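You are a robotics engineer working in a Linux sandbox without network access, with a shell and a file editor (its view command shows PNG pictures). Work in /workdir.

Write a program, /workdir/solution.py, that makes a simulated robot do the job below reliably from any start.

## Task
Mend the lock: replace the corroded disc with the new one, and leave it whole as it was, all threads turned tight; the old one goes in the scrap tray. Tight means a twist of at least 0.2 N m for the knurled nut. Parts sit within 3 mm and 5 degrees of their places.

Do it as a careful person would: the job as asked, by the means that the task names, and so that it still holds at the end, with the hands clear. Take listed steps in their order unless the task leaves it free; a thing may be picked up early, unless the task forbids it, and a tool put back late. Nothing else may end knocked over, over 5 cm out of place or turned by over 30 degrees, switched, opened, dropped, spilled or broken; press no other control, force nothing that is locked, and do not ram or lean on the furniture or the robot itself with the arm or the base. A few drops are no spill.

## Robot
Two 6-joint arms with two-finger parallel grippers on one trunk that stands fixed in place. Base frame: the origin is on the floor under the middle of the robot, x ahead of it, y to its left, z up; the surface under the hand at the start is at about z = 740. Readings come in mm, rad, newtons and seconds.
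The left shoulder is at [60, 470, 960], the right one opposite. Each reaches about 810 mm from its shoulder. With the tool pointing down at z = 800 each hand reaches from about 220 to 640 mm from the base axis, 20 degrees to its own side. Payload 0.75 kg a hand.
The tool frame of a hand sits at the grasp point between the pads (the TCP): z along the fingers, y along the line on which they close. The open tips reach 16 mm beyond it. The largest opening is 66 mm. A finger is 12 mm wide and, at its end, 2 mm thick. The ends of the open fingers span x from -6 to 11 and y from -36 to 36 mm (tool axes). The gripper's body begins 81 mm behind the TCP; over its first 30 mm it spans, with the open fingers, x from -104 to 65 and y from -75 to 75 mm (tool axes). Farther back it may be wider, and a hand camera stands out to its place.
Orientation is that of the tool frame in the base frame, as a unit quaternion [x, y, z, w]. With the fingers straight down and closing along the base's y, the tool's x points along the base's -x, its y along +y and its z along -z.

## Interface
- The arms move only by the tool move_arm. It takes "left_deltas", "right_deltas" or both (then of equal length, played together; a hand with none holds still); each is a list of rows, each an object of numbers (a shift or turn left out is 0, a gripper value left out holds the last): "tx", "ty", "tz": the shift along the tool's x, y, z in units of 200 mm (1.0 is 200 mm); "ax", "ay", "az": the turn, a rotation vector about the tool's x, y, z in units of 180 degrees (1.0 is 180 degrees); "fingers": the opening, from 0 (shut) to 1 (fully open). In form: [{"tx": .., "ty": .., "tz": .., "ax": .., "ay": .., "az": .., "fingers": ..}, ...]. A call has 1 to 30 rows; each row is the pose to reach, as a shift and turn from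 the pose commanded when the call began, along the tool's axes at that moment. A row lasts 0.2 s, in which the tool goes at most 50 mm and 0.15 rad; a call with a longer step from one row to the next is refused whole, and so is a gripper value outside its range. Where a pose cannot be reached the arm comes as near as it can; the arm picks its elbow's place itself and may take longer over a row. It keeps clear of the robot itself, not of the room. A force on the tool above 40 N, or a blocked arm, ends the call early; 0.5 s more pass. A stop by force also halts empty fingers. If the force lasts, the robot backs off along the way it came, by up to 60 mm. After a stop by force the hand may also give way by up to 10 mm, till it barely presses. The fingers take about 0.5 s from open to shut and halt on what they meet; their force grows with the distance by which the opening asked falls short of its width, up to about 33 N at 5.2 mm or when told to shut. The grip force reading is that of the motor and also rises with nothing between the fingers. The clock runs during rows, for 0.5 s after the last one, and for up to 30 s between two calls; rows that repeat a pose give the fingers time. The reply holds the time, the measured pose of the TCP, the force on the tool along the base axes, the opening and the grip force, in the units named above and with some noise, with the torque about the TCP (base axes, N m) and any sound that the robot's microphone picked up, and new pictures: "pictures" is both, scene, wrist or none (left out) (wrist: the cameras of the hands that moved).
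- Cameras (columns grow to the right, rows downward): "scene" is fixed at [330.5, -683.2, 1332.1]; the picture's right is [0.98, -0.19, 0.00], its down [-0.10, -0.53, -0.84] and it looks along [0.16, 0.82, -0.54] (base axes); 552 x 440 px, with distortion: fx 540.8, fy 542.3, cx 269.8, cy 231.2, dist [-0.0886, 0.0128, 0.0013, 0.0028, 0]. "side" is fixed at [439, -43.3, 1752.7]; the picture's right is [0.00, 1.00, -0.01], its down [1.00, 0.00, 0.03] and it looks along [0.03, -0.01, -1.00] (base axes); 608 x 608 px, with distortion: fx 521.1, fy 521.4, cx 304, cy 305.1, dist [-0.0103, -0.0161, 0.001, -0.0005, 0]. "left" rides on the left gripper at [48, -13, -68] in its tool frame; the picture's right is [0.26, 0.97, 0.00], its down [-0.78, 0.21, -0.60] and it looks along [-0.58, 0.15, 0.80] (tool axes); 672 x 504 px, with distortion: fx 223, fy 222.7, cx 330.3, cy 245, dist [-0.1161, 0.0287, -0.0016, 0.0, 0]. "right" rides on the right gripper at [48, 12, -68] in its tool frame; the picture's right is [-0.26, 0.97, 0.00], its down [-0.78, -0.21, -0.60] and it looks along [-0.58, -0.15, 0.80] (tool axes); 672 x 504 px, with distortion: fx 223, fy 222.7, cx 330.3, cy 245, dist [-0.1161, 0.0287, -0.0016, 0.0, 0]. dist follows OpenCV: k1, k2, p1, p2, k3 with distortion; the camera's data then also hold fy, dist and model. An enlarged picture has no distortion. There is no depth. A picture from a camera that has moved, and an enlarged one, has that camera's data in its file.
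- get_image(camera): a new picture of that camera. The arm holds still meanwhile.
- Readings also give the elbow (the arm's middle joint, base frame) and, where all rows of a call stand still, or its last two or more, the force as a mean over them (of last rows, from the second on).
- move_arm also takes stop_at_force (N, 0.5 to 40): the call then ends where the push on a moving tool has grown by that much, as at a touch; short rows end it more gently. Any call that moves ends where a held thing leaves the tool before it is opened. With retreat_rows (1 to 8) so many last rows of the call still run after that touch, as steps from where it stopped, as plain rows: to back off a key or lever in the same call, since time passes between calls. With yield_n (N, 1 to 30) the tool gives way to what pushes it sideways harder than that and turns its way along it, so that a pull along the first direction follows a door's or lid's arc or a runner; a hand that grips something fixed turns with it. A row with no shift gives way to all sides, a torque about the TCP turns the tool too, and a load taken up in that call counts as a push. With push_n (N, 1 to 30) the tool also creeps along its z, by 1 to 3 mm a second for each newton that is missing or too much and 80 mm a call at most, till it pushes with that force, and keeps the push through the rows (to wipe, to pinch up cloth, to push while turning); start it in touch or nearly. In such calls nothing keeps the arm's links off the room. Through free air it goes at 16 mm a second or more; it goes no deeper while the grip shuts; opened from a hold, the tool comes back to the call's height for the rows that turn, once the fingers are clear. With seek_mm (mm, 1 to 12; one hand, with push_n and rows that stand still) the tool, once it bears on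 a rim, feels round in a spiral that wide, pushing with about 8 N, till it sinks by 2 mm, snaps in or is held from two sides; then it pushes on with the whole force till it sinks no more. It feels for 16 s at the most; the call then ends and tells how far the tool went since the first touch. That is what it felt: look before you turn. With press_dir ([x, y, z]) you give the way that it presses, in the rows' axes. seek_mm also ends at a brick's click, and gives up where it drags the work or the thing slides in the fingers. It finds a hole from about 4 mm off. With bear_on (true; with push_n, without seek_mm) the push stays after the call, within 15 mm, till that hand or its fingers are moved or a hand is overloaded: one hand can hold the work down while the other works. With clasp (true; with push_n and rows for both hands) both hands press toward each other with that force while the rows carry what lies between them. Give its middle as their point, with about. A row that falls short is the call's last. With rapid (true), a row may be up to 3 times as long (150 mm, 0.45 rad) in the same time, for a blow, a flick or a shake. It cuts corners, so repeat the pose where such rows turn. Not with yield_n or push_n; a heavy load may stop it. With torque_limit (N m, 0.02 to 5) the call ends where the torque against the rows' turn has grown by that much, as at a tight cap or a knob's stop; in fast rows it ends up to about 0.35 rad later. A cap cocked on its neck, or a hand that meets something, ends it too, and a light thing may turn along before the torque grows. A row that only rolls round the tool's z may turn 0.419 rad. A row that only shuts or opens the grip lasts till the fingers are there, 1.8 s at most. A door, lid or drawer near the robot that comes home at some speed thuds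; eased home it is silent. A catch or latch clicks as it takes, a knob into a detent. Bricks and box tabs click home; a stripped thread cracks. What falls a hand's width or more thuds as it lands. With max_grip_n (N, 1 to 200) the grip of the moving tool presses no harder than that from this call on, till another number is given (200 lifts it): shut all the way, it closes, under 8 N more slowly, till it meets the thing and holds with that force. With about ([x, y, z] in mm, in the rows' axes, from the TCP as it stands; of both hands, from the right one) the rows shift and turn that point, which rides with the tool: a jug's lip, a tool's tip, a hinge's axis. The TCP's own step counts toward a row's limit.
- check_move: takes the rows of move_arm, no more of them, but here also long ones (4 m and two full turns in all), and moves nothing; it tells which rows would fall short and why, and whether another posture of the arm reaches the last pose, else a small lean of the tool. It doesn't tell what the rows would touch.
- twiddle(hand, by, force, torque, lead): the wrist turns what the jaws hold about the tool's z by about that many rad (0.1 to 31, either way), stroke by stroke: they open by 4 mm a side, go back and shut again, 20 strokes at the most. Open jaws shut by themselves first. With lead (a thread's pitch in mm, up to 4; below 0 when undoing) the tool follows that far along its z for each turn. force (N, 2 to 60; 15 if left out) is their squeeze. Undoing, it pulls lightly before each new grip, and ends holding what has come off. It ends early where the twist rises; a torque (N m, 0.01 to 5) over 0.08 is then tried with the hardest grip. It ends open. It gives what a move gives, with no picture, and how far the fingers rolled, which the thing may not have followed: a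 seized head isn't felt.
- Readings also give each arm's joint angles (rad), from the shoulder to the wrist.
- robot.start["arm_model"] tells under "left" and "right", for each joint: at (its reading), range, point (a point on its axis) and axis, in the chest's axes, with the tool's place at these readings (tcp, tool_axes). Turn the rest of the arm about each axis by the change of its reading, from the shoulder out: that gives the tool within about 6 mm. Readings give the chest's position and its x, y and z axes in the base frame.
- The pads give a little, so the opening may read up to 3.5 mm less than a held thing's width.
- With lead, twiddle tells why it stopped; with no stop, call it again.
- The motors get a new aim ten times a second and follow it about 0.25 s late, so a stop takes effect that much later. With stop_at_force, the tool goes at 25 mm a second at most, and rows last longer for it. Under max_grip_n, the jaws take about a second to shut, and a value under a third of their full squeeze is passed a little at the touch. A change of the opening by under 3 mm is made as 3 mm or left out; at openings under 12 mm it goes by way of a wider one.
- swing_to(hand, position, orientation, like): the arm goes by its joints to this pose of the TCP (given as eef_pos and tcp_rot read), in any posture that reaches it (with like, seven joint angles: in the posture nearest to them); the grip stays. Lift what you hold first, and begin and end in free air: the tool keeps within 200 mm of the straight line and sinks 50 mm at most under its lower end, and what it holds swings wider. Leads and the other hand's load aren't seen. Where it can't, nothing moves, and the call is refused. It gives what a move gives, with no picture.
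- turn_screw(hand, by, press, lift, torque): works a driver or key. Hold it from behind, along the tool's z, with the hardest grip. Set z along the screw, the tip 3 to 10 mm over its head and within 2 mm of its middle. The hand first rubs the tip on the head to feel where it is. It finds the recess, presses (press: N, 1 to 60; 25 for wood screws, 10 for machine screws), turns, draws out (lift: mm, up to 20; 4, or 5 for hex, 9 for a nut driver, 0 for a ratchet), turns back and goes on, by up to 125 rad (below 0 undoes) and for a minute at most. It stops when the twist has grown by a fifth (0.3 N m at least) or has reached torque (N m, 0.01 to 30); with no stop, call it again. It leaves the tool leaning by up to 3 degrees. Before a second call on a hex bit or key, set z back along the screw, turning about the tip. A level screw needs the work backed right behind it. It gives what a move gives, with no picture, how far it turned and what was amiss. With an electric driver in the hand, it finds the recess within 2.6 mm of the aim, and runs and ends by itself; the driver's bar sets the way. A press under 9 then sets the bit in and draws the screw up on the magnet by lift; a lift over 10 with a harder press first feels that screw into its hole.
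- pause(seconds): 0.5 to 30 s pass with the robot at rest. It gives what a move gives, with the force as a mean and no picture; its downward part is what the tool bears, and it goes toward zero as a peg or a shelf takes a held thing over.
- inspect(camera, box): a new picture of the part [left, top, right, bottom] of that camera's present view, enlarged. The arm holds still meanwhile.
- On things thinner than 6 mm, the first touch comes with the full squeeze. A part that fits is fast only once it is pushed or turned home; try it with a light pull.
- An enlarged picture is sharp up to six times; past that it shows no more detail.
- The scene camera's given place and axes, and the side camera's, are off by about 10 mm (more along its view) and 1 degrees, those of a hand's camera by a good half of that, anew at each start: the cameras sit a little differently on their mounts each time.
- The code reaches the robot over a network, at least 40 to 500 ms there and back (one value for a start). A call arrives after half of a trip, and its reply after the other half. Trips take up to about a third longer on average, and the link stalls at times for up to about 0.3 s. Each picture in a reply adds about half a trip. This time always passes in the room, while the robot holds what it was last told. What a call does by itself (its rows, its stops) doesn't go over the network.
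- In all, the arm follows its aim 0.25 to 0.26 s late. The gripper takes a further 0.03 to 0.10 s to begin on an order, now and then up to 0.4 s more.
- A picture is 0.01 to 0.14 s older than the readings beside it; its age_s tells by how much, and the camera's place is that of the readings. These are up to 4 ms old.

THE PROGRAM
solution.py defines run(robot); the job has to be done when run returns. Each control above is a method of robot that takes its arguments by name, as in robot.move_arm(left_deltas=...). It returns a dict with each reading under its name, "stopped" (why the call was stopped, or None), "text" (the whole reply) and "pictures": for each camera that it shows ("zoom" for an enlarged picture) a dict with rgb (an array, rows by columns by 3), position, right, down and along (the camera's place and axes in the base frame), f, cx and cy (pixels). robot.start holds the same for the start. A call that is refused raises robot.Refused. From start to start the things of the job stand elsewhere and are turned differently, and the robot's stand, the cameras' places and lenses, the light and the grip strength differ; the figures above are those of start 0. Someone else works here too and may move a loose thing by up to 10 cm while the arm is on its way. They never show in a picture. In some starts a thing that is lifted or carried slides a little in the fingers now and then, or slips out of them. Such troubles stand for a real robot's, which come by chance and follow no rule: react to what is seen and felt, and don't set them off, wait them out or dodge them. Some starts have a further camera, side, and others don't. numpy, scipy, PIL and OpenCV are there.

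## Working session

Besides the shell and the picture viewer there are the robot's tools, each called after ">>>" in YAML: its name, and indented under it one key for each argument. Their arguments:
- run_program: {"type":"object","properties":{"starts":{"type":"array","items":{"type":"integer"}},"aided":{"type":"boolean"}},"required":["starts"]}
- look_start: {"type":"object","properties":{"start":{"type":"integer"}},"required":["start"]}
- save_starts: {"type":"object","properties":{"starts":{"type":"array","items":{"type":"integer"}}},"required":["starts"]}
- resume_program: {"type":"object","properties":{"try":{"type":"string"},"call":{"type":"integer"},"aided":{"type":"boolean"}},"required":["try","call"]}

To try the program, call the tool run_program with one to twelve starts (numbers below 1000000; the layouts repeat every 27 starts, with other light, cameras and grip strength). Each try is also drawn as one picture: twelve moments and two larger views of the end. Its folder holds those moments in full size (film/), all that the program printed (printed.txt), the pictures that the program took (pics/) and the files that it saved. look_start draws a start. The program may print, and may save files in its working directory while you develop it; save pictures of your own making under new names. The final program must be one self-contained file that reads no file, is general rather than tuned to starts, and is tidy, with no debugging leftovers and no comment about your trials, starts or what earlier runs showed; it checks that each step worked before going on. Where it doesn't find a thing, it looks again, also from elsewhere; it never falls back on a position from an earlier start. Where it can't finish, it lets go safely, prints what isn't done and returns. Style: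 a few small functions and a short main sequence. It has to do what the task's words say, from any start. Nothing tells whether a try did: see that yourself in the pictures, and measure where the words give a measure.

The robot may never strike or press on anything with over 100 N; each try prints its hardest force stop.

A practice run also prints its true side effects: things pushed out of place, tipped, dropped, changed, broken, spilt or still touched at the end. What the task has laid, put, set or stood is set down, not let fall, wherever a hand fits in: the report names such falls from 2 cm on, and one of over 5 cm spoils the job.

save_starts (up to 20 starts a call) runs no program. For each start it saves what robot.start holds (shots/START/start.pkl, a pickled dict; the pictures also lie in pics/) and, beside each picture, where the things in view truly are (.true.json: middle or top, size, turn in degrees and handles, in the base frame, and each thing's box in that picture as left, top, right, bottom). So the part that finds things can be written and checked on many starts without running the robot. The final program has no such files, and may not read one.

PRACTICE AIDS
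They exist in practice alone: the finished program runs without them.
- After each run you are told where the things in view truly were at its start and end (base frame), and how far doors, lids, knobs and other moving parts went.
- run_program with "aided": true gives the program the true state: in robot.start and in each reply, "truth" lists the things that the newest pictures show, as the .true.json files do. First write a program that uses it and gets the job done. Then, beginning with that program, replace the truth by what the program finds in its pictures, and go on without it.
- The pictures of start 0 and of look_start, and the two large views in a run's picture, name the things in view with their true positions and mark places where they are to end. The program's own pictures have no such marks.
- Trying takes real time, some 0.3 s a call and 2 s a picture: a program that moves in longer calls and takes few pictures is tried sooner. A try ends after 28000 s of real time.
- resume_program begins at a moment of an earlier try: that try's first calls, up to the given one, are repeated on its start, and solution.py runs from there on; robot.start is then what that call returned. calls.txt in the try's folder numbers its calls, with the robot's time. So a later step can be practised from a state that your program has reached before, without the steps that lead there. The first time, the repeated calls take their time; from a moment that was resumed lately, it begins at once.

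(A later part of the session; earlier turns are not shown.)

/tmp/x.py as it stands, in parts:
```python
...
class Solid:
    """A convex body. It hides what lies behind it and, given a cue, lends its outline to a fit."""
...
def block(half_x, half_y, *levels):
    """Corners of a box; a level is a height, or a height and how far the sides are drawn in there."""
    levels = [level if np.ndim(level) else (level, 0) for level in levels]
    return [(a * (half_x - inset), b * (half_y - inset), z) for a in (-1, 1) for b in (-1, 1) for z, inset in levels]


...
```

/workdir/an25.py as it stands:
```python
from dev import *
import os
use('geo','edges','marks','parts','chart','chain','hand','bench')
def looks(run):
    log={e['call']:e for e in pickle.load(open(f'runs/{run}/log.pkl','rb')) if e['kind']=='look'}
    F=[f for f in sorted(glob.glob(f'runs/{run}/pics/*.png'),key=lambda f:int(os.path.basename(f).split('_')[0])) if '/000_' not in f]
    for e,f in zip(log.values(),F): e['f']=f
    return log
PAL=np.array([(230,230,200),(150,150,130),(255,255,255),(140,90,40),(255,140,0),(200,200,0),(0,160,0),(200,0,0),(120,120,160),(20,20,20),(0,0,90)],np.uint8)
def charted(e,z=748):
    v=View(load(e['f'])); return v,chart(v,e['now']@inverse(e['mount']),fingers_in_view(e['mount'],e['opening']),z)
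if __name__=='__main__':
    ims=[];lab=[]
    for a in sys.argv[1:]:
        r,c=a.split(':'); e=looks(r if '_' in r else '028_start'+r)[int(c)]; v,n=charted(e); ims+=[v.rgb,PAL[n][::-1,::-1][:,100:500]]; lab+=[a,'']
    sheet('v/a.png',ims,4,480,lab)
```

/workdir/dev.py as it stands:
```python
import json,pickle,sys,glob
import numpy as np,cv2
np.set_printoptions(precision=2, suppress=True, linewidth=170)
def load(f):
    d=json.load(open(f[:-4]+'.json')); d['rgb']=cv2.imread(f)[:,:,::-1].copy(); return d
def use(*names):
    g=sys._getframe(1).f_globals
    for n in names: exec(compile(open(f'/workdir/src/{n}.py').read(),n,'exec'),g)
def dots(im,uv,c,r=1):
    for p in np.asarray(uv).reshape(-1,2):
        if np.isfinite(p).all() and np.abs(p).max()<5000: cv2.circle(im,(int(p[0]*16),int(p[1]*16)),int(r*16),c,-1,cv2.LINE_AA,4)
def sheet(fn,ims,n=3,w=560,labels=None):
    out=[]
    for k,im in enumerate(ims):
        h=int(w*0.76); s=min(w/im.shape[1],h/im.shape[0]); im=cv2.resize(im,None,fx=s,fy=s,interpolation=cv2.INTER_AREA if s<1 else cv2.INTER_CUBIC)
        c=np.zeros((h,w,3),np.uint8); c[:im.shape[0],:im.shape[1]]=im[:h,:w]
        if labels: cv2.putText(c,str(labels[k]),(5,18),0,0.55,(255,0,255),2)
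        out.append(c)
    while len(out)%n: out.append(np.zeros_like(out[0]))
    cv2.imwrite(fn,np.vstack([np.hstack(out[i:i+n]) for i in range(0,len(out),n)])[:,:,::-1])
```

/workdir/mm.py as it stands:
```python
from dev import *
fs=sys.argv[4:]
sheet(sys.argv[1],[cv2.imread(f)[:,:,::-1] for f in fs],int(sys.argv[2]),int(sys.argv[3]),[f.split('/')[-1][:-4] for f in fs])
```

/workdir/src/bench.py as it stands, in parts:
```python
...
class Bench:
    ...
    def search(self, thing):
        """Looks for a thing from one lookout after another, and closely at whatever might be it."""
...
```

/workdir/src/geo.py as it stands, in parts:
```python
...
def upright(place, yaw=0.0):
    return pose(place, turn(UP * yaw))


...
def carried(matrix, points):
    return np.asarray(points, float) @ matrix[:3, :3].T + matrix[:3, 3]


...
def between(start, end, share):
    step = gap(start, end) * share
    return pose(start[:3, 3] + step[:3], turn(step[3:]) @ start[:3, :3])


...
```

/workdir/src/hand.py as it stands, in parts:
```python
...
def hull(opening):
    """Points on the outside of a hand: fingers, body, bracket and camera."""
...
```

View /workdir/runs/041_start413/film.png

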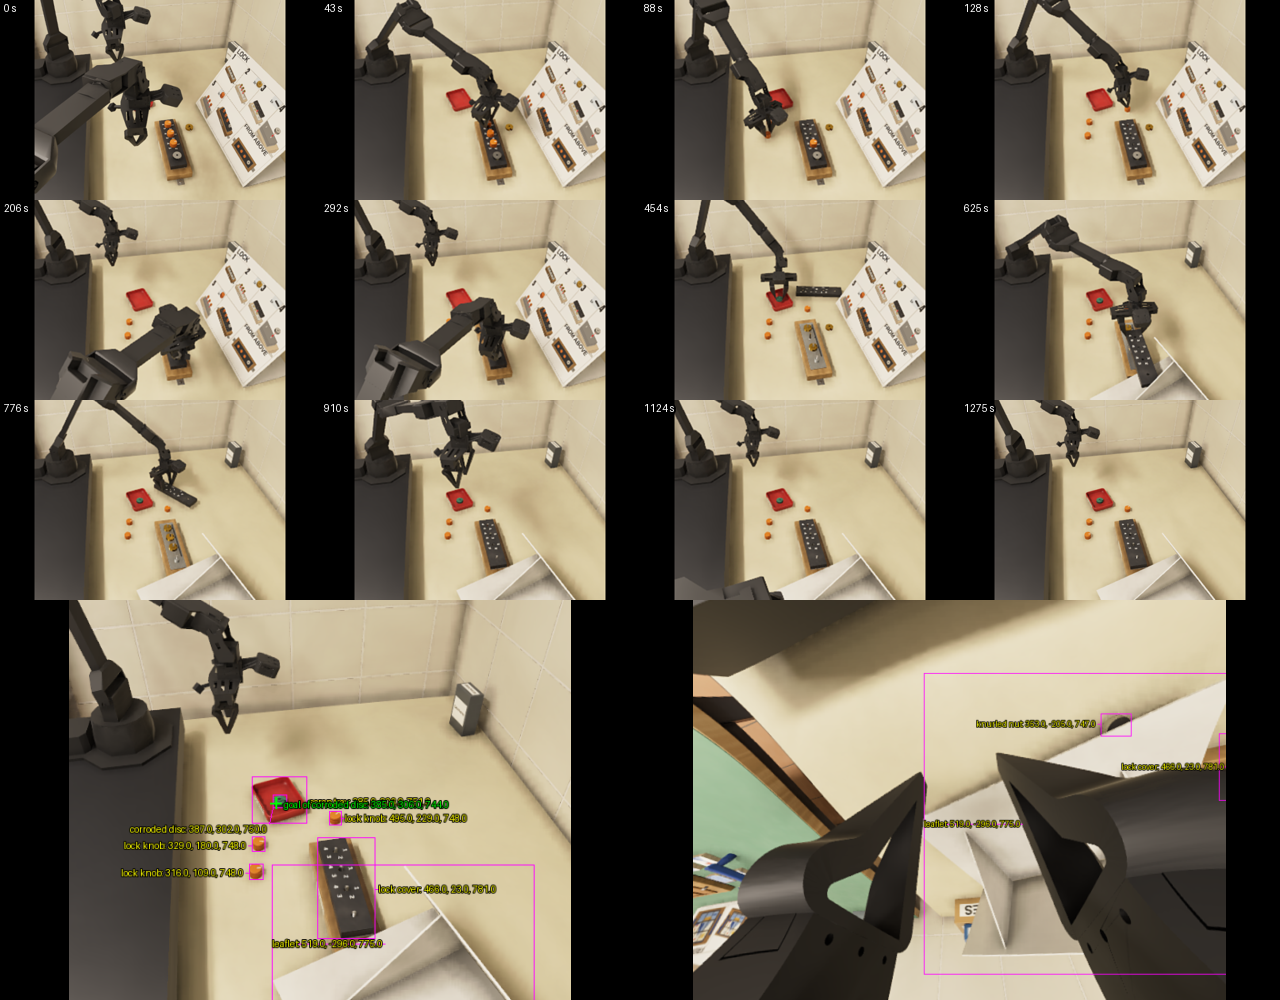

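```bash
cd /workdir && grep -n "=====\|!!\|grasp\|park\|TROUBLE" runs/041_start413/dev.txt | sed -n 1,70p | cut -c1-200; python3 - <<'EOF'
import pickle,numpy as np
np.set_printoptions(precision=1,suppress=True,linewidth=200)
R=pickle.load(open('runs/041_start413/log.pkl','rb'))
last=None
for e in R:
    t=[t for t in (e['truth'] or []) if 'leaflet' in t['name']]
    if t:
        c=np.array(t[0]['centre'])
        if last is None or np.linalg.norm(c-last)>0.5:
            print(e['call'],e['kind'],e['side'],e['now'][:3,3],e['now'][:3,2].round(2),e['part'],{k:v for k,v in t[0].items() if k not in('box',)})
            last=c
EOF
```

```text
1:[0] ===== 0 ready the hands t 0.0 real 0
2:[4] ===== 1 find the lock, the tray and the new disc t None real 5
10:[22] ===== 2 take off knob 1 t None real 33
11:[22] grasp knob left 0.1 -38.0 0.1
17:[35] !! left t 48.1 [461.9  92.3 825.6] F [-1.3  1.6 -3.1] w 23.8 None ['heard: pop']
19:[37] park knob 1.2 (array([328. , 180. , 739.3]), np.float64(-18.0))
21:[46] ===== 3 take off knob 2 t 63.4 real 68
22:[46] grasp knob left 0.3 -48.0 0.15
28:[58] !! left t 79.6 [463.1  46.4 827.5] F [ 0.7 -0.9 -2.7] w 23.8 None ['heard: pop']
30:[59] park knob 2.3 (array([316. , 108. , 739.3]), np.float64(2.0))
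32:[69] ===== 4 take off knob 3 t 95.1 real 97
33:[69] grasp knob left 1.0 -48.0 0.3
39:[81] !! left t 110.9 [464.8   1.2 824.6] F [ 0.5 -0.8 -2.1] w 23.8 None ['heard: pop']
41:[83] park knob 3.5 (array([496. , 228. , 739.3]), np.float64(42.0))
43:[94] ===== 5 take off the nut t 129.4 real 128
44:[94] grasp nut right 1.2 42.0 0.2
45:[94] grasp knob right 1.4 52.0 0.35
72:[187] park nut 1.7 (array([ 352. , -204. ,  739.3]), np.float64(42.0))
74:[196] ===== 6 take off the cover t 373.0 real 317
75:[196] grasp cover left 1.6 -88.0 0.3
82:[212] park cover 4.6 (array([568. , 336. , 739.3]), np.float64(82.0))
84:[225] ===== 7 find the corroded disc t 422.4 real 357
85:[225] grasp disc left 0.6 -66.0 0.2
88:[230] ===== 8 lay the corroded disc in the tray t None real 363
89:[230] grasp corroded disc left 0.6 -66.0 0.2
99:[255] ===== 9 put on the new disc t None real 397
100:[255] grasp new disc left 0.6 -66.0 0.2
102:[259] grasp new disc left 3.0 -18.0 0.3
107:[272] park new disc 5.1 (array([340. ,  36. , 739.3]), np.float64(-58.0))
124:[324] ===== 10 put on the cover t None real 490
151:[373] TROUBLE the cover does not lie in the fingers as it should 
152:[374] park cover 4.6 (array([520. , 348. , 739.3]), np.float64(42.0))
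203:[466] TROUBLE the cover does not go on its pin 
204:[467] park cover 4.6 (array([520. , 348. , 739.3]), np.float64(42.0))
218:[508] ===== 11 screw the nut tight t None real 750
318:[602] TROUBLE the nut is not to be seen 
412:[689] grasp nut left inf 28.0 0.4
413:[689] TROUBLE no hand gets at the nut 
425:[702] grasp nut left inf -139.0 0.4
426:[702] TROUBLE no hand gets at the nut 
431:[709] grasp nut left inf -4.0 0.4
432:[709] TROUBLE no hand gets at the nut 
1 send left [292.  388.8 879.6] [-0.  0. -1.] None {'name': 'leaflet', 'centre': [738.0, 45.0, 873.0], 'size': [420.0, 193.0, 265.0], 'yaw': -86.0, 'tilt': 0, 'foot_top_z': [740.0, 1005.0]}
340 send left [465.3  23.1 868. ] [-0.  -0.3 -1. ] cover {'name': 'leaflet', 'centre': [504.0, -299.0, 776.0], 'size': [420.0, 193.0, 265.0], 'yaw': -69.0, 'tilt': 120, 'foot_top_z': [610.0, 941.0]}
341 send left [465.3  23.  868. ] [-0.  -0.3 -1. ] cover {'name': 'leaflet', 'centre': [504.0, -300.0, 776.0], 'size': [420.0, 193.0, 265.0], 'yaw': -69.0, 'tilt': 120, 'foot_top_z': [610.0, 941.0]}
342 send left [464.   22.5 811.9] [-0.  -0.3 -1. ] cover {'name': 'leaflet', 'centre': [505.0, -303.0, 775.0], 'size': [420.0, 193.0, 265.0], 'yaw': -69.0, 'tilt': 120, 'foot_top_z': [610.0, 939.0]}
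343 send left [464.1  22.3 801.6] [-0.  -0.3 -1. ] cover {'name': 'leaflet', 'centre': [506.0, -303.0, 775.0], 'size': [420.0, 193.0, 265.0], 'yaw': -69.0, 'tilt': 120, 'foot_top_z': [610.0, 939.0]}
345 send left [463.8  20.1 787.8] [-0.  -0.3 -0.9] cover {'name': 'leaflet', 'centre': [506.0, -306.0, 775.0], 'size': [420.0, 193.0, 265.0], 'yaw': -69.0, 'tilt': 120, 'foot_top_z': [610.0, 939.0]}
362 send left [463.   21.6 790.2] [-0.  -0.2 -1. ] cover {'name': 'leaflet', 'centre': [507.0, -306.0, 775.0], 'size': [420.0, 193.0, 265.0], 'yaw': -69.0, 'tilt': 120, 'foot_top_z': [610.0, 939.0]}
371 send left [467.4  22.2 787.2] [-0.  -0.2 -1. ] cover {'name': 'leaflet', 'centre': [507.0, -307.0, 774.0], 'size': [420.0, 193.0, 265.0], 'yaw': -69.0, 'tilt': 120, 'foot_top_z': [610.0, 939.0]}
372 send left [469.1  20.7 787.5] [ 0.  -0.2 -1. ] cover {'name': 'leaflet', 'centre': [508.0, -309.0, 774.0], 'size': [420.0, 193.0, 265.0], 'yaw': -69.0, 'tilt': 120, 'foot_top_z': [610.0, 938.0]}
375 send left [519.7 349.9 869.2] [ 0.1 -0.1 -1. ] cover {'name': 'leaflet', 'centre': [519.0, -296.0, 775.0], 'size': [420.0, 193.0, 265.0], 'yaw': -73.0, 'tilt': 120, 'foot_top_z': [610.0, 939.0]}
```

```bash
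cd /workdir && python3 - <<'EOF'
import glob,json,re
seen={}
for f in sorted(glob.glob('shots/*/pics/*true.json')+glob.glob('shots/*/*true.json')):
    s=int(re.search(r'shots/(\d+)',f).group(1))
    d=json.load(open(f))
    d=d if isinstance(d,list) else d.get('things',d)
    for t in d:
        if 'leaflet' in t['name'] or t['name'] not in ('disc','lock cover','knurled nut','lock knob','scrap tray','scrap'):
            seen[(s,t['name'])]=t
for k in sorted(seen): print(k,k[0]%27,{a:b for a,b in seen[k].items() if a in('centre','size','yaw','tilt','foot_top_z')})
EOF
ls shots | wc -l
```

```text
(0, 'leaflet') 0 {'centre': [678.0, -100.0, 873.0], 'size': [420.0, 193.0, 265.0], 'yaw': -75.0, 'tilt': 0, 'foot_top_z': [740.0, 1005.0]}
(1, 'leaflet') 1 {'centre': [746.0, 110.0, 873.0], 'size': [420.0, 193.0, 265.0], 'yaw': -87.0, 'tilt': 0, 'foot_top_z': [740.0, 1005.0]}
(2, 'leaflet') 2 {'centre': [719.0, 52.0, 873.0], 'size': [420.0, 193.0, 265.0], 'yaw': -108.0, 'tilt': 0, 'foot_top_z': [740.0, 1005.0]}
(3, 'leaflet') 3 {'centre': [780.0, -88.0, 873.0], 'size': [420.0, 193.0, 265.0], 'yaw': -99.0, 'tilt': 0, 'foot_top_z': [740.0, 1005.0]}
(7, 'leaflet') 7 {'centre': [750.0, 49.0, 873.0], 'size': [420.0, 193.0, 265.0], 'yaw': -94.0, 'tilt': 0, 'foot_top_z': [740.0, 1005.0]}
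(8, 'leaflet') 8 {'centre': [738.0, 45.0, 873.0], 'size': [420.0, 193.0, 265.0], 'yaw': -86.0, 'tilt': 0, 'foot_top_z': [740.0, 1005.0]}
(9, 'leaflet') 9 {'centre': [692.0, 148.0, 873.0], 'size': [420.0, 193.0, 265.0], 'yaw': -108.0, 'tilt': 0, 'foot_top_z': [740.0, 1005.0]}
(10, 'leaflet') 10 {'centre': [806.0, 123.0, 873.0], 'size': [420.0, 193.0, 265.0], 'yaw': -95.0, 'tilt': 0, 'foot_top_z': [740.0, 1005.0]}
(11, 'leaflet') 11 {'centre': [699.0, 139.0, 873.0], 'size': [420.0, 193.0, 265.0], 'yaw': -106.0, 'tilt': 0, 'foot_top_z': [740.0, 1005.0]}
(15, 'leaflet') 15 {'centre': [733.0, -3.0, 873.0], 'size': [420.0, 193.0, 265.0], 'yaw': -74.0, 'tilt': 0, 'foot_top_z': [740.0, 1005.0]}
(18, 'leaflet') 18 {'centre': [712.0, 63.0, 873.0], 'size': [420.0, 193.0, 265.0], 'yaw': -83.0, 'tilt': 0, 'foot_top_z': [740.0, 1005.0]}
(19, 'leaflet') 19 {'centre': [731.0, 135.0, 873.0], 'size': [420.0, 193.0, 265.0], 'yaw': -87.0, 'tilt': 0, 'foot_top_z': [740.0, 1005.0]}
(21, 'leaflet') 21 {'centre': [706.0, -97.0, 873.0], 'size': [420.0, 193.0, 265.0], 'yaw': -75.0, 'tilt': 0, 'foot_top_z': [740.0, 1005.0]}
(24, 'leaflet') 24 {'centre': [745.0, 66.0, 873.0], 'size': [420.0, 193.0, 265.0], 'yaw': -73.0, 'tilt': 0, 'foot_top_z': [740.0, 1005.0]}
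(26, 'leaflet') 26 {'centre': [752.0, 137.0, 873.0], 'size': [420.0, 193.0, 265.0], 'yaw': -76.0, 'tilt': 0, 'foot_top_z': [740.0, 1005.0]}
27
```

```bash
cd /workdir && sed -n 124,152p runs/041_start413/dev.txt | cut -c1-220; python3 - <<'EOF'
import pickle,numpy as np
np.set_printoptions(precision=1,suppress=True,linewidth=200)
R=pickle.load(open('runs/041_start413/log.pkl','rb'))
for e in R:
    if 322<=e['call']<=342:
        t=[t for t in (e['truth'] or []) if 'leaflet' in t['name']]
        c=[t for t in (e['truth'] or []) if 'cover' in t['name']]
        n=e['now']
        print(e['call'],e['kind'],e['side'],n[:3,3],'z',n[:3,2].round(2),'head',np.degrees(np.arctan2(-n[1,0],-n[0,0])).round(),e['part'],e['force'],t and (t[0]['centre'],t[0]['tilt']),c and (c[0]['centre'],c[0]['yaw'],c[0]['tilt']))
EOF
ls runs/041_start413/ | grep -v "^d0" ; ls runs/041_start413/film; ls runs/041_start413/pics | sed -n 1,400p | tr '\n' ' ' | cut -c1-600
```

```text
[324] ===== 10 put on the cover t None real 490
[329]   examine cover up 1.0 [ 1.6 -1.  -3.8] [ 1.2 -0.3 -1. ] at [569.3 333.7 735.5] 80.7 T[570. 333. 749.] z740.0 y-13.0 t0
[331]   examine cover up 0.65 [-5.8  4.6  0.2] [ 1.2 -0.5  0.2] at [563.4 338.1 735.6] 80.8 T[654. 317. 749.] z740.0 y-13.0 t0
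[333]   examine cover up 0.63 [ 0.5  1.  -0. ] [ 1.1 -0.5  0.1] at [563.8 338.9 735.6] 80.9 T[654. 317. 749.] z740.0 y-13.0 t0
[335] landed [-0.   0.1 -0.5]
[339]   load cover 0.63 1.0 [ 0.5  0.2 -0.1] [ 1.4 -0.5  0.7] w 53.4
[344]   load cover 0.62 1.0 [-0.   0.5  0.4] [0.2 0.1 0.1] w 53.4
[344] off seat [ 0.8  1.6 27. ] [ 0.3  0.1 -0.1] [ 1.6 -1.7  1.5] T[469. -68. 807.] z797.0 y-90.0 t0
[345] hover [-0.3 -0.8 -2. ] [ 2.6 -1.9  6.4] T[468. -70. 796.] z784.0 y-90.0 t1
[352]   load cover 0.56 1.0 [-0.2 -1.1  0.4] [-6.   0.8 -0. ] w 53.4
[352] off seat [ 0.8 -2.4  6.9] [-6.5  0.5 -0.4] [-5.3  7.4 13.5] T[467. -70. 797.] z776.0 y-90.0 t7
[355]   load cover 0.62 1.0 [ 0. -0. -0.] [-0.2  0.1 -0. ] w 53.4
[355] off seat [-1.1  3.8 24.2] [0.5 0.7 0. ] [-4.3  3.9  0.6] T[471. -66. 805.] z795.0 y-89.0 t0
[356] hover [ 0.3  0.3 -0. ] [ 1.8 -0.6  1.5] T[472. -68. 797.] z788.0 y-89.0 t0
[358]   load cover 0.71 1.0 [ 0.2 -0.5 -0.4] [-0.4  0.  -0.3] w 53.4
[358] off seat [ 1.2  0.6 12.9] [-0.5 -0.  -0.2] [ 2.6 -0.6  6.1] T[472. -68. 795.] z786.0 y-89.0 t1
[361]   load cover 0.38 1.0 [ 0.5 -0.4 -0.3] [-0.2  0.8 -1.3] w 53.4
[361]   load cover 0.63 1.0 [-0.2  0.5  0.5] [ 0.4 -0.1  0.3] w 53.4
[361] off seat [-0.4  1.1 28.1] [ 0.3 -0.   0.3] [ 2.  -2.2  1. ] T[472. -68. 809.] z800.0 y-89.0 t0
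[362] hover [-0.4 -0.8  0.8] [ 2.3 -2.2  0.7] T[471. -70. 798.] z788.0 y-89.0 t0
[364]   load cover 0.59 1.0 [ 0.5 -0.9 -0.8] [-0.7  0.3 -0.8] w 53.4
[364] off seat [ 0.2 -1.  12.6] [-0.7  0.3 -1.1] [ 2.1 -1.2  6. ] T[471. -69. 795.] z786.0 y-90.0 t0
[367]   load cover 0.62 1.0 [-0.5  0.7  0.7] [ 0.7 -0.4  0.8] w 53.4
[367] off seat [-2.5  4.4 24.1] [ 1.1 -0.   0.8] [-7.6  5.5 -0.7] T[471. -65. 805.] z794.0 y-88.0 t1
[368] hover [ 0.4  1.3 -0.4] [-8.   7.   0.6] T[473. -67. 796.] z787.0 y-89.0 t0
[373]   load cover 0.36 1.0 [-0.7  0.5  0.5] [ 0.5 -0.8  1.5] w 53.4
[373]   load cover 0.35 1.0 [-0.7  0.6  0.5] [ 0.5 -0.8  1.5] w 53.4
[373] TROUBLE the cover does not lie in the fingers as it should 
[374] park cover 4.6 (array([520. , 348. , 739.3]), np.float64(42.0))
322 send left [461.8  48.4 800.4] z [ 0.1 -0.2 -1. ] head -65.0 None [ 2.1 -1.2  1.7] ([738.0, 45.0, 873.0], 0) ([570.0, 333.0, 749.0], -13.0, 0)
323 look left [462.5  48.5 800.2] z [ 0.1 -0.2 -1. ] head -65.0 None [ 2.1 -1.2  1.7] ([738.0, 45.0, 873.0], 0) ([570.0, 333.0, 749.0], -13.0, 0)
324 look left [462.7  48.9 799.9] z [ 0.1 -0.2 -1. ] head -65.0 None [ 2.1 -1.2  1.7] ([738.0, 45.0, 873.0], 0) ([570.0, 333.0, 749.0], -13.0, 0)
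325 send left [461.8  48.1 835.5] z [ 0.1 -0.2 -1. ] head -65.0 None [-1.1  1.1 -2.6] ([738.0, 45.0, 873.0], 0) ([570.0, 333.0, 749.0], -13.0, 0)
326 send left [568.3 334.4 836.6] z [ 0.3 -0.1 -0.9] head -9.0 None [-5.7  1.8  0.2] ([738.0, 45.0, 873.0], 0) ([570.0, 333.0, 749.0], -13.0, 0)
327 send left [568.8 334.8 835.6] z [ 0.3 -0.  -0.9] head -8.0 None [-6.1 -0.2 -0.8] ([738.0, 45.0, 873.0], 0) ([570.0, 333.0, 749.0], -13.0, 0)
328 send left [568.2 335.1 804.2] z [ 0.3 -0.  -0.9] head -9.0 None [ 1.6 -0.3  2.2] ([738.0, 45.0, 873.0], 0) ([570.0, 333.0, 749.0], -13.0, 0)
329 look left [568.2 335.  804.2] z [ 0.3 -0.  -0.9] head -8.0 None [ 1.6 -0.3  2.2] ([738.0, 45.0, 873.0], 0) ([570.0, 333.0, 749.0], -13.0, 0)
330 send left [569.3 333.5 767.4] z [ 0.3 -0.  -1. ] head -9.0 None [ 1.2 -0.4  2.2] ([738.0, 45.0, 873.0], 0) ([654.0, 317.0, 749.0], -13.0, 0)
331 look left [569.3 333.4 767.2] z [ 0.3 -0.1 -1. ] head -9.0 None [ 1.2 -0.4  2.2] ([738.0, 45.0, 873.0], 0) ([654.0, 317.0, 749.0], -13.0, 0)
332 send left [564.5 338.6 768.4] z [ 0.3 -0.  -0.9] head -9.0 None [ 6.  -1.3 -1.8] ([738.0, 45.0, 873.0], 0) ([654.0, 317.0, 749.0], -13.0, 0)
333 look left [564.5 338.6 768. ] z [ 0.3 -0.  -0.9] head -9.0 None [ 6.  -1.3 -1.8] ([738.0, 45.0, 873.0], 0) ([654.0, 317.0, 749.0], -13.0, 0)
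334 send left [564.1 338.5 741. ] z [ 0.3 -0.  -0.9] head -9.0 None [0.8 0.3 1.6] ([738.0, 45.0, 873.0], 0) ([654.0, 317.0, 749.0], -13.0, 0)
335 send left [563.6 338.8 739.1] z [ 0.3 -0.  -0.9] head -9.0 None [ 1.6 -0.8  0.9] ([738.0, 45.0, 873.0], 0) ([654.0, 317.0, 749.0], -13.0, 0)
336 send left [563.8 339.3 738.8] z [ 0.3 -0.1 -0.9] head -9.0 None [ 0.6 -1.2  5.7] ([738.0, 45.0, 873.0], 0) ([655.0, 317.0, 749.0], -12.0, 0)
337 send left [564.3 340.  770.6] z [ 0.3 -0.1 -0.9] head -9.0 cover [ 1.1  0.2 -3.7] ([738.0, 45.0, 873.0], 0) ([656.0, 320.0, 781.0], -12.0, 0)
338 send left [563.7 340.9 869. ] z [ 0.3 -0.  -1. ] head -9.0 cover [-1.   0.9 -4.3] ([738.0, 45.0, 873.0], 0) ([658.0, 327.0, 879.0], -11.0, 1)
339 look left [563.8 340.8 869.2] z [ 0.3 -0.1 -0.9] head -9.0 cover [-1.   0.9 -4.3] ([738.0, 45.0, 873.0], 0) ([658.0, 327.0, 879.0], -11.0, 1)
340 send left [465.3  23.1 868. ] z [-0.  -0.3 -1. ] head -89.0 cover [-8.5  6.9 -0.8] ([504.0, -299.0, 776.0], 120) ([473.0, -67.0, 870.0], -88.0, 1)
341 send left [465.3  23.  868. ] z [-0.  -0.3 -1. ] head -89.0 cover [-7.   7.5 -1.6] ([504.0, -300.0, 776.0], 120) ([473.0, -67.0, 870.0], -88.0, 1)
342 send left [464.   22.5 811.9] z [-0.  -0.3 -1. ] head -89.0 cover [ 0.6 -1.   2.7] ([505.0, -303.0, 775.0], 120) ([470.0, -68.0, 817.0], -89.0, 0)
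calls.txt
dev.txt
film
film.png
log.pkl
pics
printed.txt
solution.py
start.pkl
states.pkl
00_0s.png
01_43s.png
02_88s.png
03_128s.png
04_206s.png
05_292s.png
06_454s.png
07_625s.png
08_776s.png
09_910s.png
10_1124s.png
11_1275s.png
000_left.json 000_left.png 000_right.json 000_right.png 000_scene.json 000_scene.png 000_side.json 000_side.png 002_zoom.json 002_zoom.png 004_zoom.json 004_zoom.png 008_left.json 008_left.png 009_zoom.json 009_zoom.png 010_zoom.json 010_zoom.png 013_left.json 013_left.png 020_right.json 020_right.png 021_zoom.json 021_zoom.png 022_zoom.json 022_zoom.png 025_right.json 025_right.png 032_zoom.json 032_zoom.png 034_zoom.json 034_zoom.png 035_zoom.json 035_zoom.png 038_zoom.json 038_zoom.png 044_zoom.json 044_zoom.png 048_left.json 048_left.png 060_zoom.json 060_zoom.png 063_zoom.json 063_zoom.pn
```

```bash
cd /workdir && python3 - <<'EOF'
import pickle,numpy as np,glob
np.set_printoptions(precision=1,suppress=True,linewidth=200)
for f in sorted(glob.glob('runs/0[2-4]*/log.pkl')):
    try: R=pickle.load(open(f,'rb'))
    except Exception as e: continue
    L=[(e['call'],t) for e in R for t in (e.get('truth') or []) if 'leaflet' in t['name']]
    if not L: continue
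    c0=np.array(L[0][1]['centre']); d=[np.linalg.norm(np.array(t['centre'])-c0) for _,t in L]
    if max(d)>1.5: print(f,c0,max(d).round(),[c for (c,t),k in zip(L,d) if k>1.5][0],L[-1][1]['tilt'])
EOF
```

```text
runs/032_start239/log.pkl [736. 174. 873.] 52.0 1145 0
runs/032_start240/log.pkl [745.  66. 873.] 18.0 244 0
runs/041_start413/log.pkl [738.  45. 873.] 434.0 340 120
```

```bash
cd /workdir && python3 mm.py v/b.png 3 600 start0/pics/000_side.png start0/pics/000_scene.png runs/041_start413/pics/000_side.png runs/041_start413/pics/008_left.png runs/041_start413/pics/013_left.png runs/041_start413/pics/020_right.png; cat an58.py | head -30; cat ds.py | head -40
```

```text
import glob,re,numpy as np
np.set_printoptions(precision=2,suppress=True,linewidth=200)
V=lambda s:[np.array(x.split(),float) for x in re.findall(r'\[([-\d. e]+)\]',s)[1:]]
R={'nut':[],'knob':[],'disc':[],'cover':[]}
for f in sorted(glob.glob('runs/03[67]_*/dev.txt')+glob.glob('runs/04[0-9]_*/dev.txt')):
    L=open(f).read().split('\n'); step=0
    for i,l in enumerate(L):
        if '=====' in l: step=int(l.split()[2])
        if '] hover' in l and 'off seat' in L[i-1]:
            o=V(L[i-1]); h=V(l); k={9:'disc',10:'cover',11:'nut'}.get(step,'knob')
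            if k=='nut':
                n=next((x for x in L[i+1:i+4] if 'sought' in x),None)
                if not n or len(V(n))<3: continue
                ok=V(n)[2][2]>801 and abs(V(n)[2][0]-467)<2
            else:
                nx=[x for x in L[i+1:] if re.search(r'\] (hover|CHECK|TROUBLE)',x)][:1]; ok=bool(nx) and 'CHECK' in nx[0]
            R[k].append((np.linalg.norm(o[0][:2]),np.linalg.norm(o[1][:2]),np.linalg.norm(h[1][:2]),ok))
for k,A in R.items():
    A=np.array(A); print(k,len(A),'ok',A[:,3].mean().round(2))
    for j,name,edges in ((0,'lat',(0,1.5,3,4.5,99)),(1,'tilt',(0,1,1.5,2.2,3,99)),(2,'F',(0,2,4,6,99))):
        print('   ',name,[f"<{b}: {int(A[m,3].sum())}/{m.sum()}" for a,b in zip(edges,edges[1:]) for m in [(A[:,j]>=a)&(A[:,j]<b)]])
# dataset of examine pictures with the true attitude
from an25 import *
import re
def build(pattern):
    D=[]
    for r in sorted(glob.glob(f'runs/{pattern}')):
        L=looks(r[5:]); lines={}
        for l in open(r+'/dev.txt'):
            if ' examine ' in l: lines[int(l[1:l.find(']')])]=l
        for c,e in L.items():
            if 'what' not in e or 'f' not in e: continue
            eye=e['now']@inverse(e['mount']); p=(eye@e['start'])[:3,3]; name={'new disc':'disc','corroded disc':'disc'}.get(e['what'],e['what'])
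            T=[t for t in (e['truth'] or []) if name in t['name'] and 'centre' in t and 'goal' not in t['name']]
            t=min(T,key=lambda t:np.linalg.norm(np.array(t['centre'])[:2]-p[:2]),default=None)
            if t is not None and np.linalg.norm(np.array(t['centre'])[:2]-p[:2])>30: t=None
            a=re.search(r' (up|side|flip) ([\d.]+)',lines[c])
            D.append(dict(run=r[5:],call=c,f=e['f'],what=e['what'],start=e['start'],eye=eye,mount=e['mount'],opening=e['opening'],lock=e['lock'],shut=e['shut'],t=t,said=a.group(1),share=float(a.group(2)),dist=e['start'][2,3],
                true='?' if t is None else 'USF'[round(t['tilt']/90)],height=(eye[2,3]-p[2])))
    return D
if __name__=='__main__':
    D=build('032_*'); pickle.dump(D,open('/tmp/ds.pkl','wb'))
    from collections import Counter
    C=Counter((d['what'],d['true'],'far' if d['height']>220 else 'near',d['said']) for d in D)
    for k in sorted(C): print(k,C[k])
```

View /workdir/v/b.png

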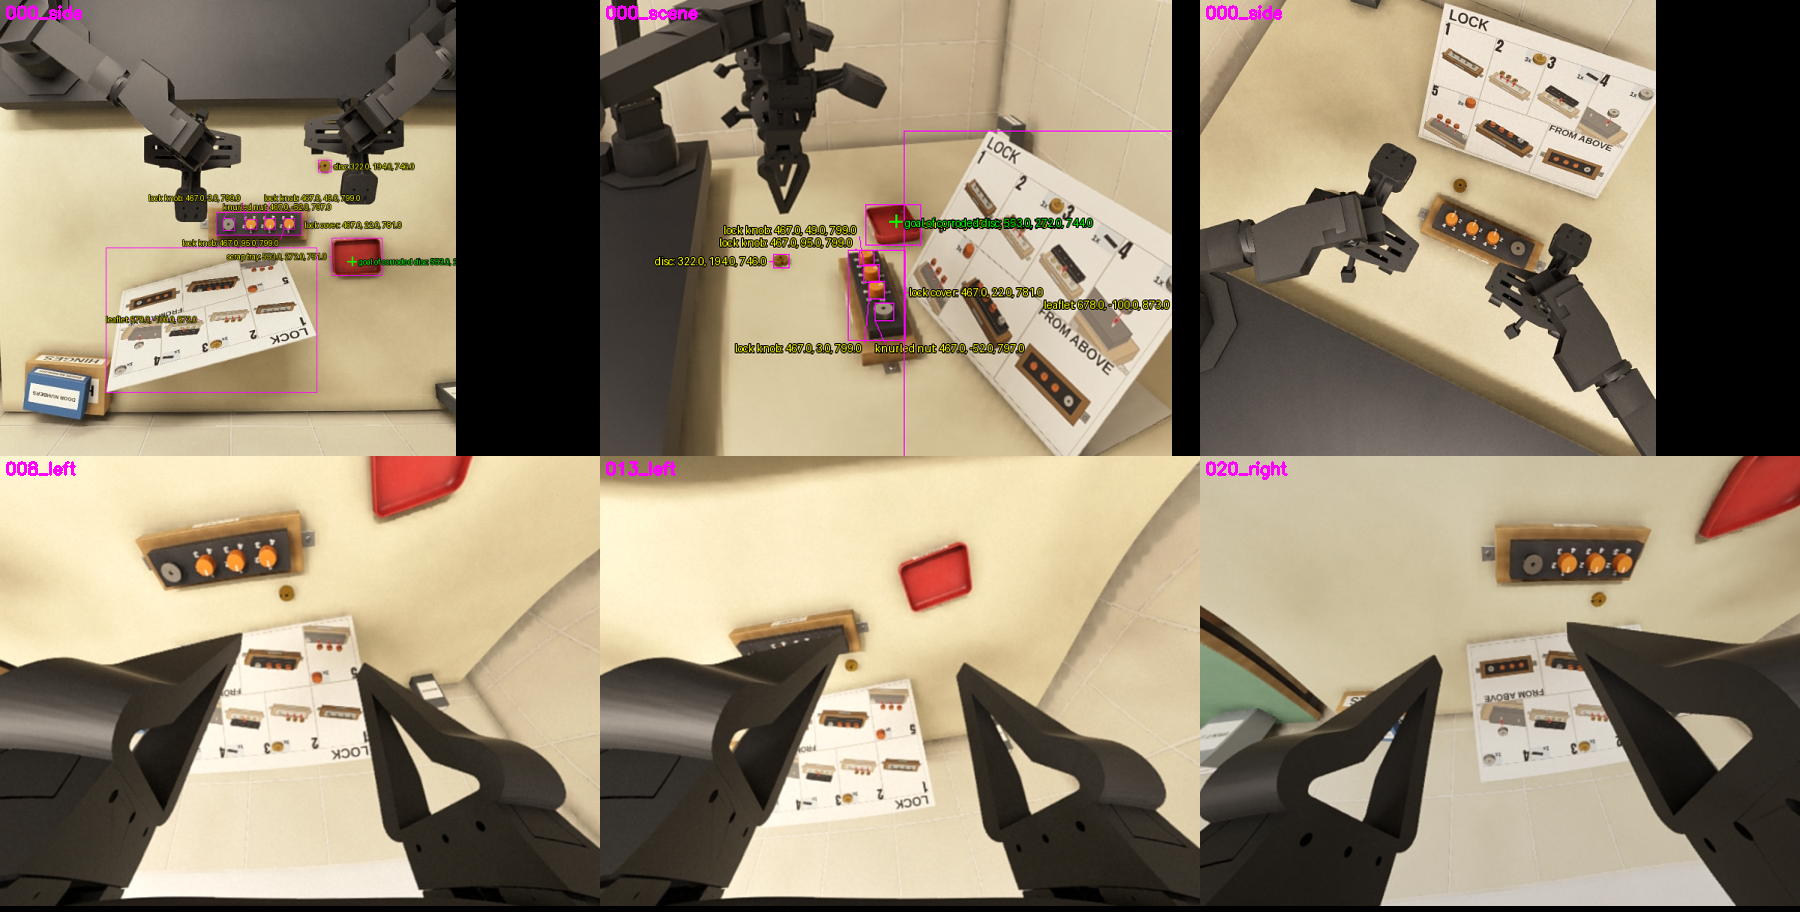

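```bash
cd /workdir && cat an25.py | head -30; cat > an59.py <<'EOF'
import sys,glob,pickle,os
from multiprocessing import Pool
exec(''.join(open(f'src/{n}.py').read() for n in 'geo edges marks parts chart chain hand bench'.split()))
np.set_printoptions(precision=0,suppress=True,linewidth=200)
def wedge(t,run=134):
    P=upright((*t['centre'][:2],740),np.radians(t['yaw']+90))
    return Solid(carried(P,[(x,y,z) for y in(-210,210) for x,z in((-96.5,0),(96.5,0),(-96.5+run,265),(96.5,265))]))
def one(f):
    R=pickle.load(open(f,'rb')); L=[t for e in R for t in (e.get('truth') or []) if 'leaflet' in t['name']]
    if not L: return None
    W=wedge(L[0]); last={}; out=[]
    for e in R:
        if e['kind']!='send': continue
        a=last.get(e['side'],e['now']); last[e['side']]=e['now']
        pts=hull(e['opening']); n=len(pts)
        if e['part']=='cover': pts=np.vstack([pts,carried(e['load'],block(27,104,0,18))])
        for s in np.linspace(0,1,9)[1:]:
            p=carried(between(a,e['now'],s),pts); d=(p@W.planes[:,:3].T+W.planes[:,3]).max(1)
            out.append((d.min(),e['call'],e['side'][0],e['part'],'cover' if d.argmin()>=n else pts[d.argmin()].round().tolist(),e['now'][:3,3].round().tolist(),s))
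    m=min(out,key=lambda o:o[0]); s=int(f.split('start')[1].split('/')[0])
    return (round(m[0]),f[5:-8],s%27,*m[1:])
if __name__=='__main__':
    F=[f for p in sys.argv[1].split(',') for f in sorted(glob.glob(f'runs/{p}_*/log.pkl'))]
    for r in sorted(filter(None,Pool(os.cpu_count()).map(one,F)),key=lambda r:r[0]): print(*r)
EOF
nproc; python3 an59.py 032,033,034,035,036,037,040,041
```

```text
from dev import *
import os
use('geo','edges','marks','parts','chart','chain','hand','bench')
def looks(run):
    log={e['call']:e for e in pickle.load(open(f'runs/{run}/log.pkl','rb')) if e['kind']=='look'}
    F=[f for f in sorted(glob.glob(f'runs/{run}/pics/*.png'),key=lambda f:int(os.path.basename(f).split('_')[0])) if '/000_' not in f]
    for e,f in zip(log.values(),F): e['f']=f
    return log
PAL=np.array([(230,230,200),(150,150,130),(255,255,255),(140,90,40),(255,140,0),(200,200,0),(0,160,0),(200,0,0),(120,120,160),(20,20,20),(0,0,90)],np.uint8)
def charted(e,z=748):
    v=View(load(e['f'])); return v,chart(v,e['now']@inverse(e['mount']),fingers_in_view(e['mount'],e['opening']),z)
if __name__=='__main__':
    ims=[];lab=[]
    for a in sys.argv[1:]:
        r,c=a.split(':'); e=looks(r if '_' in r else '028_start'+r)[int(c)]; v,n=charted(e); ims+=[v.rgb,PAL[n][::-1,::-1][:,100:500]]; lab+=[a,'']
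    sheet('v/a.png',ims,4,480,lab)
2
-73 032_start239 23 1227 l None [10.0, 33.0, -20.0] [685.0, 282.0, 801.0] 0.875
-12 032_start240 24 248 l None [17.0, 49.0, -55.0] [572.0, 182.0, 748.0] 1.0
2 041_start413 8 489 l cover cover [549.0, 312.0, 772.0] 0.125
15 033_start259 16 214 l cover cover [582.0, 193.0, 742.0] 1.0
15 037_start309 12 217 l cover cover [544.0, 265.0, 745.0] 1.0
16 036_start309 12 221 l cover cover [545.0, 265.0, 745.0] 1.0
18 033_start255 12 213 l cover cover [544.0, 253.0, 745.0] 1.0
18 041_start417 12 210 l cover cover [545.0, 254.0, 745.0] 1.0
21 037_start363 12 219 l cover cover [542.0, 241.0, 748.0] 1.0
26 036_start313 16 220 l cover cover [581.0, 240.0, 743.0] 1.0
29 033_start252 9 105 r nut [-145.0, -30.0, -125.0] [464.0, -51.0, 797.0] 0.5
29 037_start351 0 270 l corroded disc [-145.0, 30.0, -125.0] [556.0, 276.0, 863.0] 0.625
34 032_start237 21 1493 r None [-145.0, 30.0, -125.0] [423.0, -255.0, 743.0] 1.0
35 033_start249 6 246 l cover cover [569.0, 251.0, 746.0] 1.0
35 036_start306 9 684 r nut [-145.0, -30.0, -125.0] [466.0, -51.0, 794.0] 0.375
35 040_start384 6 246 l cover cover [568.0, 253.0, 746.0] 1.0
36 036_start303 6 251 l cover cover [567.0, 253.0, 747.0] 1.0
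36 041_start411 6 250 l cover cover [568.0, 253.0, 748.0] 1.0
38 041_start414 9 521 r nut [-145.0, -30.0, -125.0] [465.0, -51.0, 795.0] 0.5
40 033_start251 8 264 l None [-145.0, 30.0, -125.0] [557.0, 113.0, 739.0] 1.0
41 036_start305 8 270 l None [-145.0, 30.0, -125.0] [556.0, 114.0, 738.0] 1.0
42 041_start416 11 124 r nut [40.0, -75.0, -97.0] [470.0, -54.0, 793.0] 1.0
43 036_start316 19 274 r new disc [-145.0, 30.0, -125.0] [616.0, -208.0, 773.0] 0.5
45 033_start262 19 263 r new disc [-145.0, 30.0, -125.0] [615.0, -210.0, 771.0] 0.75
45 037_start370 19 262 r None [-145.0, 30.0, -125.0] [619.0, -211.0, 745.0] 0.125
47 037_start356 5 203 r None [-145.0, -30.0, -125.0] [356.0, -214.0, 749.0] 1.0
49 040_start359 8 271 l None [-145.0, 30.0, -125.0] [555.0, 115.0, 736.0] 1.0
49 041_start428 23 241 l cover cover [460.0, 481.0, 873.0] 0.75
53 037_start374 23 343 l cover cover [465.0, 72.0, 870.0] 0.25
58 033_start248 5 313 l None [-145.0, -30.0, -125.0] [616.0, 292.0, 742.0] 1.0
59 041_start410 5 299 l None [-145.0, -30.0, -125.0] [615.0, 292.0, 740.0] 1.0
65 041_start424 19 255 r None [-145.0, 30.0, -125.0] [608.0, -212.0, 804.0] 0.5
66 032_start233 17 36 r new disc [-145.0, -30.0, -125.0] [462.0, -232.0, 775.0] 0.75
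67 032_start236 20 3151 r None [-145.0, 30.0, -125.0] [404.0, -174.0, 751.0] 1.0
69 032_start241 25 3247 r None [-145.0, 30.0, -125.0] [438.0, -183.0, 742.0] 1.0
69 036_start302 5 297 l None [-145.0, 30.0, -125.0] [576.0, 110.0, 742.0] 1.0
71 033_start253 10 240 l cover cover [556.0, 361.0, 743.0] 1.0
72 036_start329 5 261 l None [-6.0, 22.0, 0.0] [550.0, 19.0, 741.0] 1.0
72 040_start393 15 266 r None [-145.0, -30.0, -125.0] [545.0, -142.0, 743.0] 1.0
74 032_start234 18 1815 l None [-145.0, -30.0, -125.0] [336.0, 147.0, 747.0] 1.0
76 037_start367 16 262 l None [-6.0, 22.0, 0.0] [564.0, 17.0, 743.0] 1.0
78 036_start340 16 314 l None [-6.0, 22.0, 0.0] [562.0, 19.0, 742.0] 1.0
78 040_start382 4 240 l corroded disc [-145.0, -30.0, -125.0] [481.0, 342.0, 751.0] 1.0
79 037_start313 16 260 l None [-6.0, 22.0, 0.0] [562.0, 22.0, 743.0] 1.0
79 040_start396 18 267 r None [-145.0, 30.0, -125.0] [516.0, -132.0, 744.0] 1.0
80 041_start421 16 273 l None [-6.0, 22.0, 0.0] [560.0, 20.0, 743.0] 1.0
83 040_start388 10 219 l cover cover [542.0, 373.0, 740.0] 1.0
86 040_start392 14 245 l corroded disc [-145.0, 30.0, -125.0] [535.0, 272.0, 750.0] 1.0
89 033_start257 14 242 l corroded disc [-145.0, 30.0, -125.0] [535.0, 272.0, 749.0] 1.0
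89 036_start311 14 246 l None [-145.0, 30.0, -125.0] [532.0, 273.0, 747.0] 1.0
97 040_start390 12 264 r None [-6.0, -22.0, 0.0] [567.0, -82.0, 743.0] 1.0
99 033_start256 13 247 l corroded disc [-145.0, -30.0, -125.0] [511.0, 333.0, 749.0] 1.0
121 033_start250 7 260 r None [-145.0, -30.0, -125.0] [454.0, -184.0, 742.0] 1.0
121 040_start385 7 269 r None [-145.0, -30.0, -125.0] [454.0, -185.0, 742.0] 1.0
122 036_start304 7 265 r None [-145.0, -30.0, -125.0] [454.0, -186.0, 744.0] 1.0
142 037_start352 1 34 l None [-145.0, 30.0, -125.0] [469.0, 145.0, 794.0] 1.0
142 041_start406 1 280 l None [-145.0, 30.0, -125.0] [414.0, 368.0, 749.0] 1.0
159 040_start381 3 250 l None [-145.0, 30.0, -125.0] [519.0, 273.0, 750.0] 1.0
159 041_start427 22 285 l None [-145.0, 0.0, -125.0] [332.0, 297.0, 744.0] 1.0
161 033_start265 22 276 l new disc [-145.0, 0.0, -125.0] [328.0, 300.0, 744.0] 1.0
163 040_start319 22 251 l corroded disc [-145.0, 0.0, -125.0] [435.0, 272.0, 750.0] 1.0
165 037_start373 22 251 l None [-145.0, 0.0, -125.0] [431.0, 271.0, 745.0] 1.0
168 032_start238 22 47 l None [-145.0, 30.0, -125.0] [318.0, 238.0, 745.0] 1.0
170 037_start319 22 214 l None [21.0, 71.0, -74.0] [469.0, 23.0, 778.0] 1.0
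172 036_start319 22 210 l None [40.0, 75.0, -97.0] [465.0, 26.0, 776.0] 1.0
180 040_start403 25 260 r None [-145.0, -30.0, -125.0] [434.0, -166.0, 743.0] 1.0
180 041_start430 25 280 r None [-145.0, -30.0, -125.0] [433.0, -169.0, 743.0] 1.0
224 034_start257 14 347 l None [40.0, 75.0, -97.0] [465.0, 22.0, 836.0] 0.125
224 035_start257 14 347 l None [40.0, 75.0, -97.0] [465.0, 22.0, 836.0] 0.125
277 037_start359 8 1 l None [-145.0, 30.0, -125.0] [292.0, 388.0, 879.0] 0.125
```

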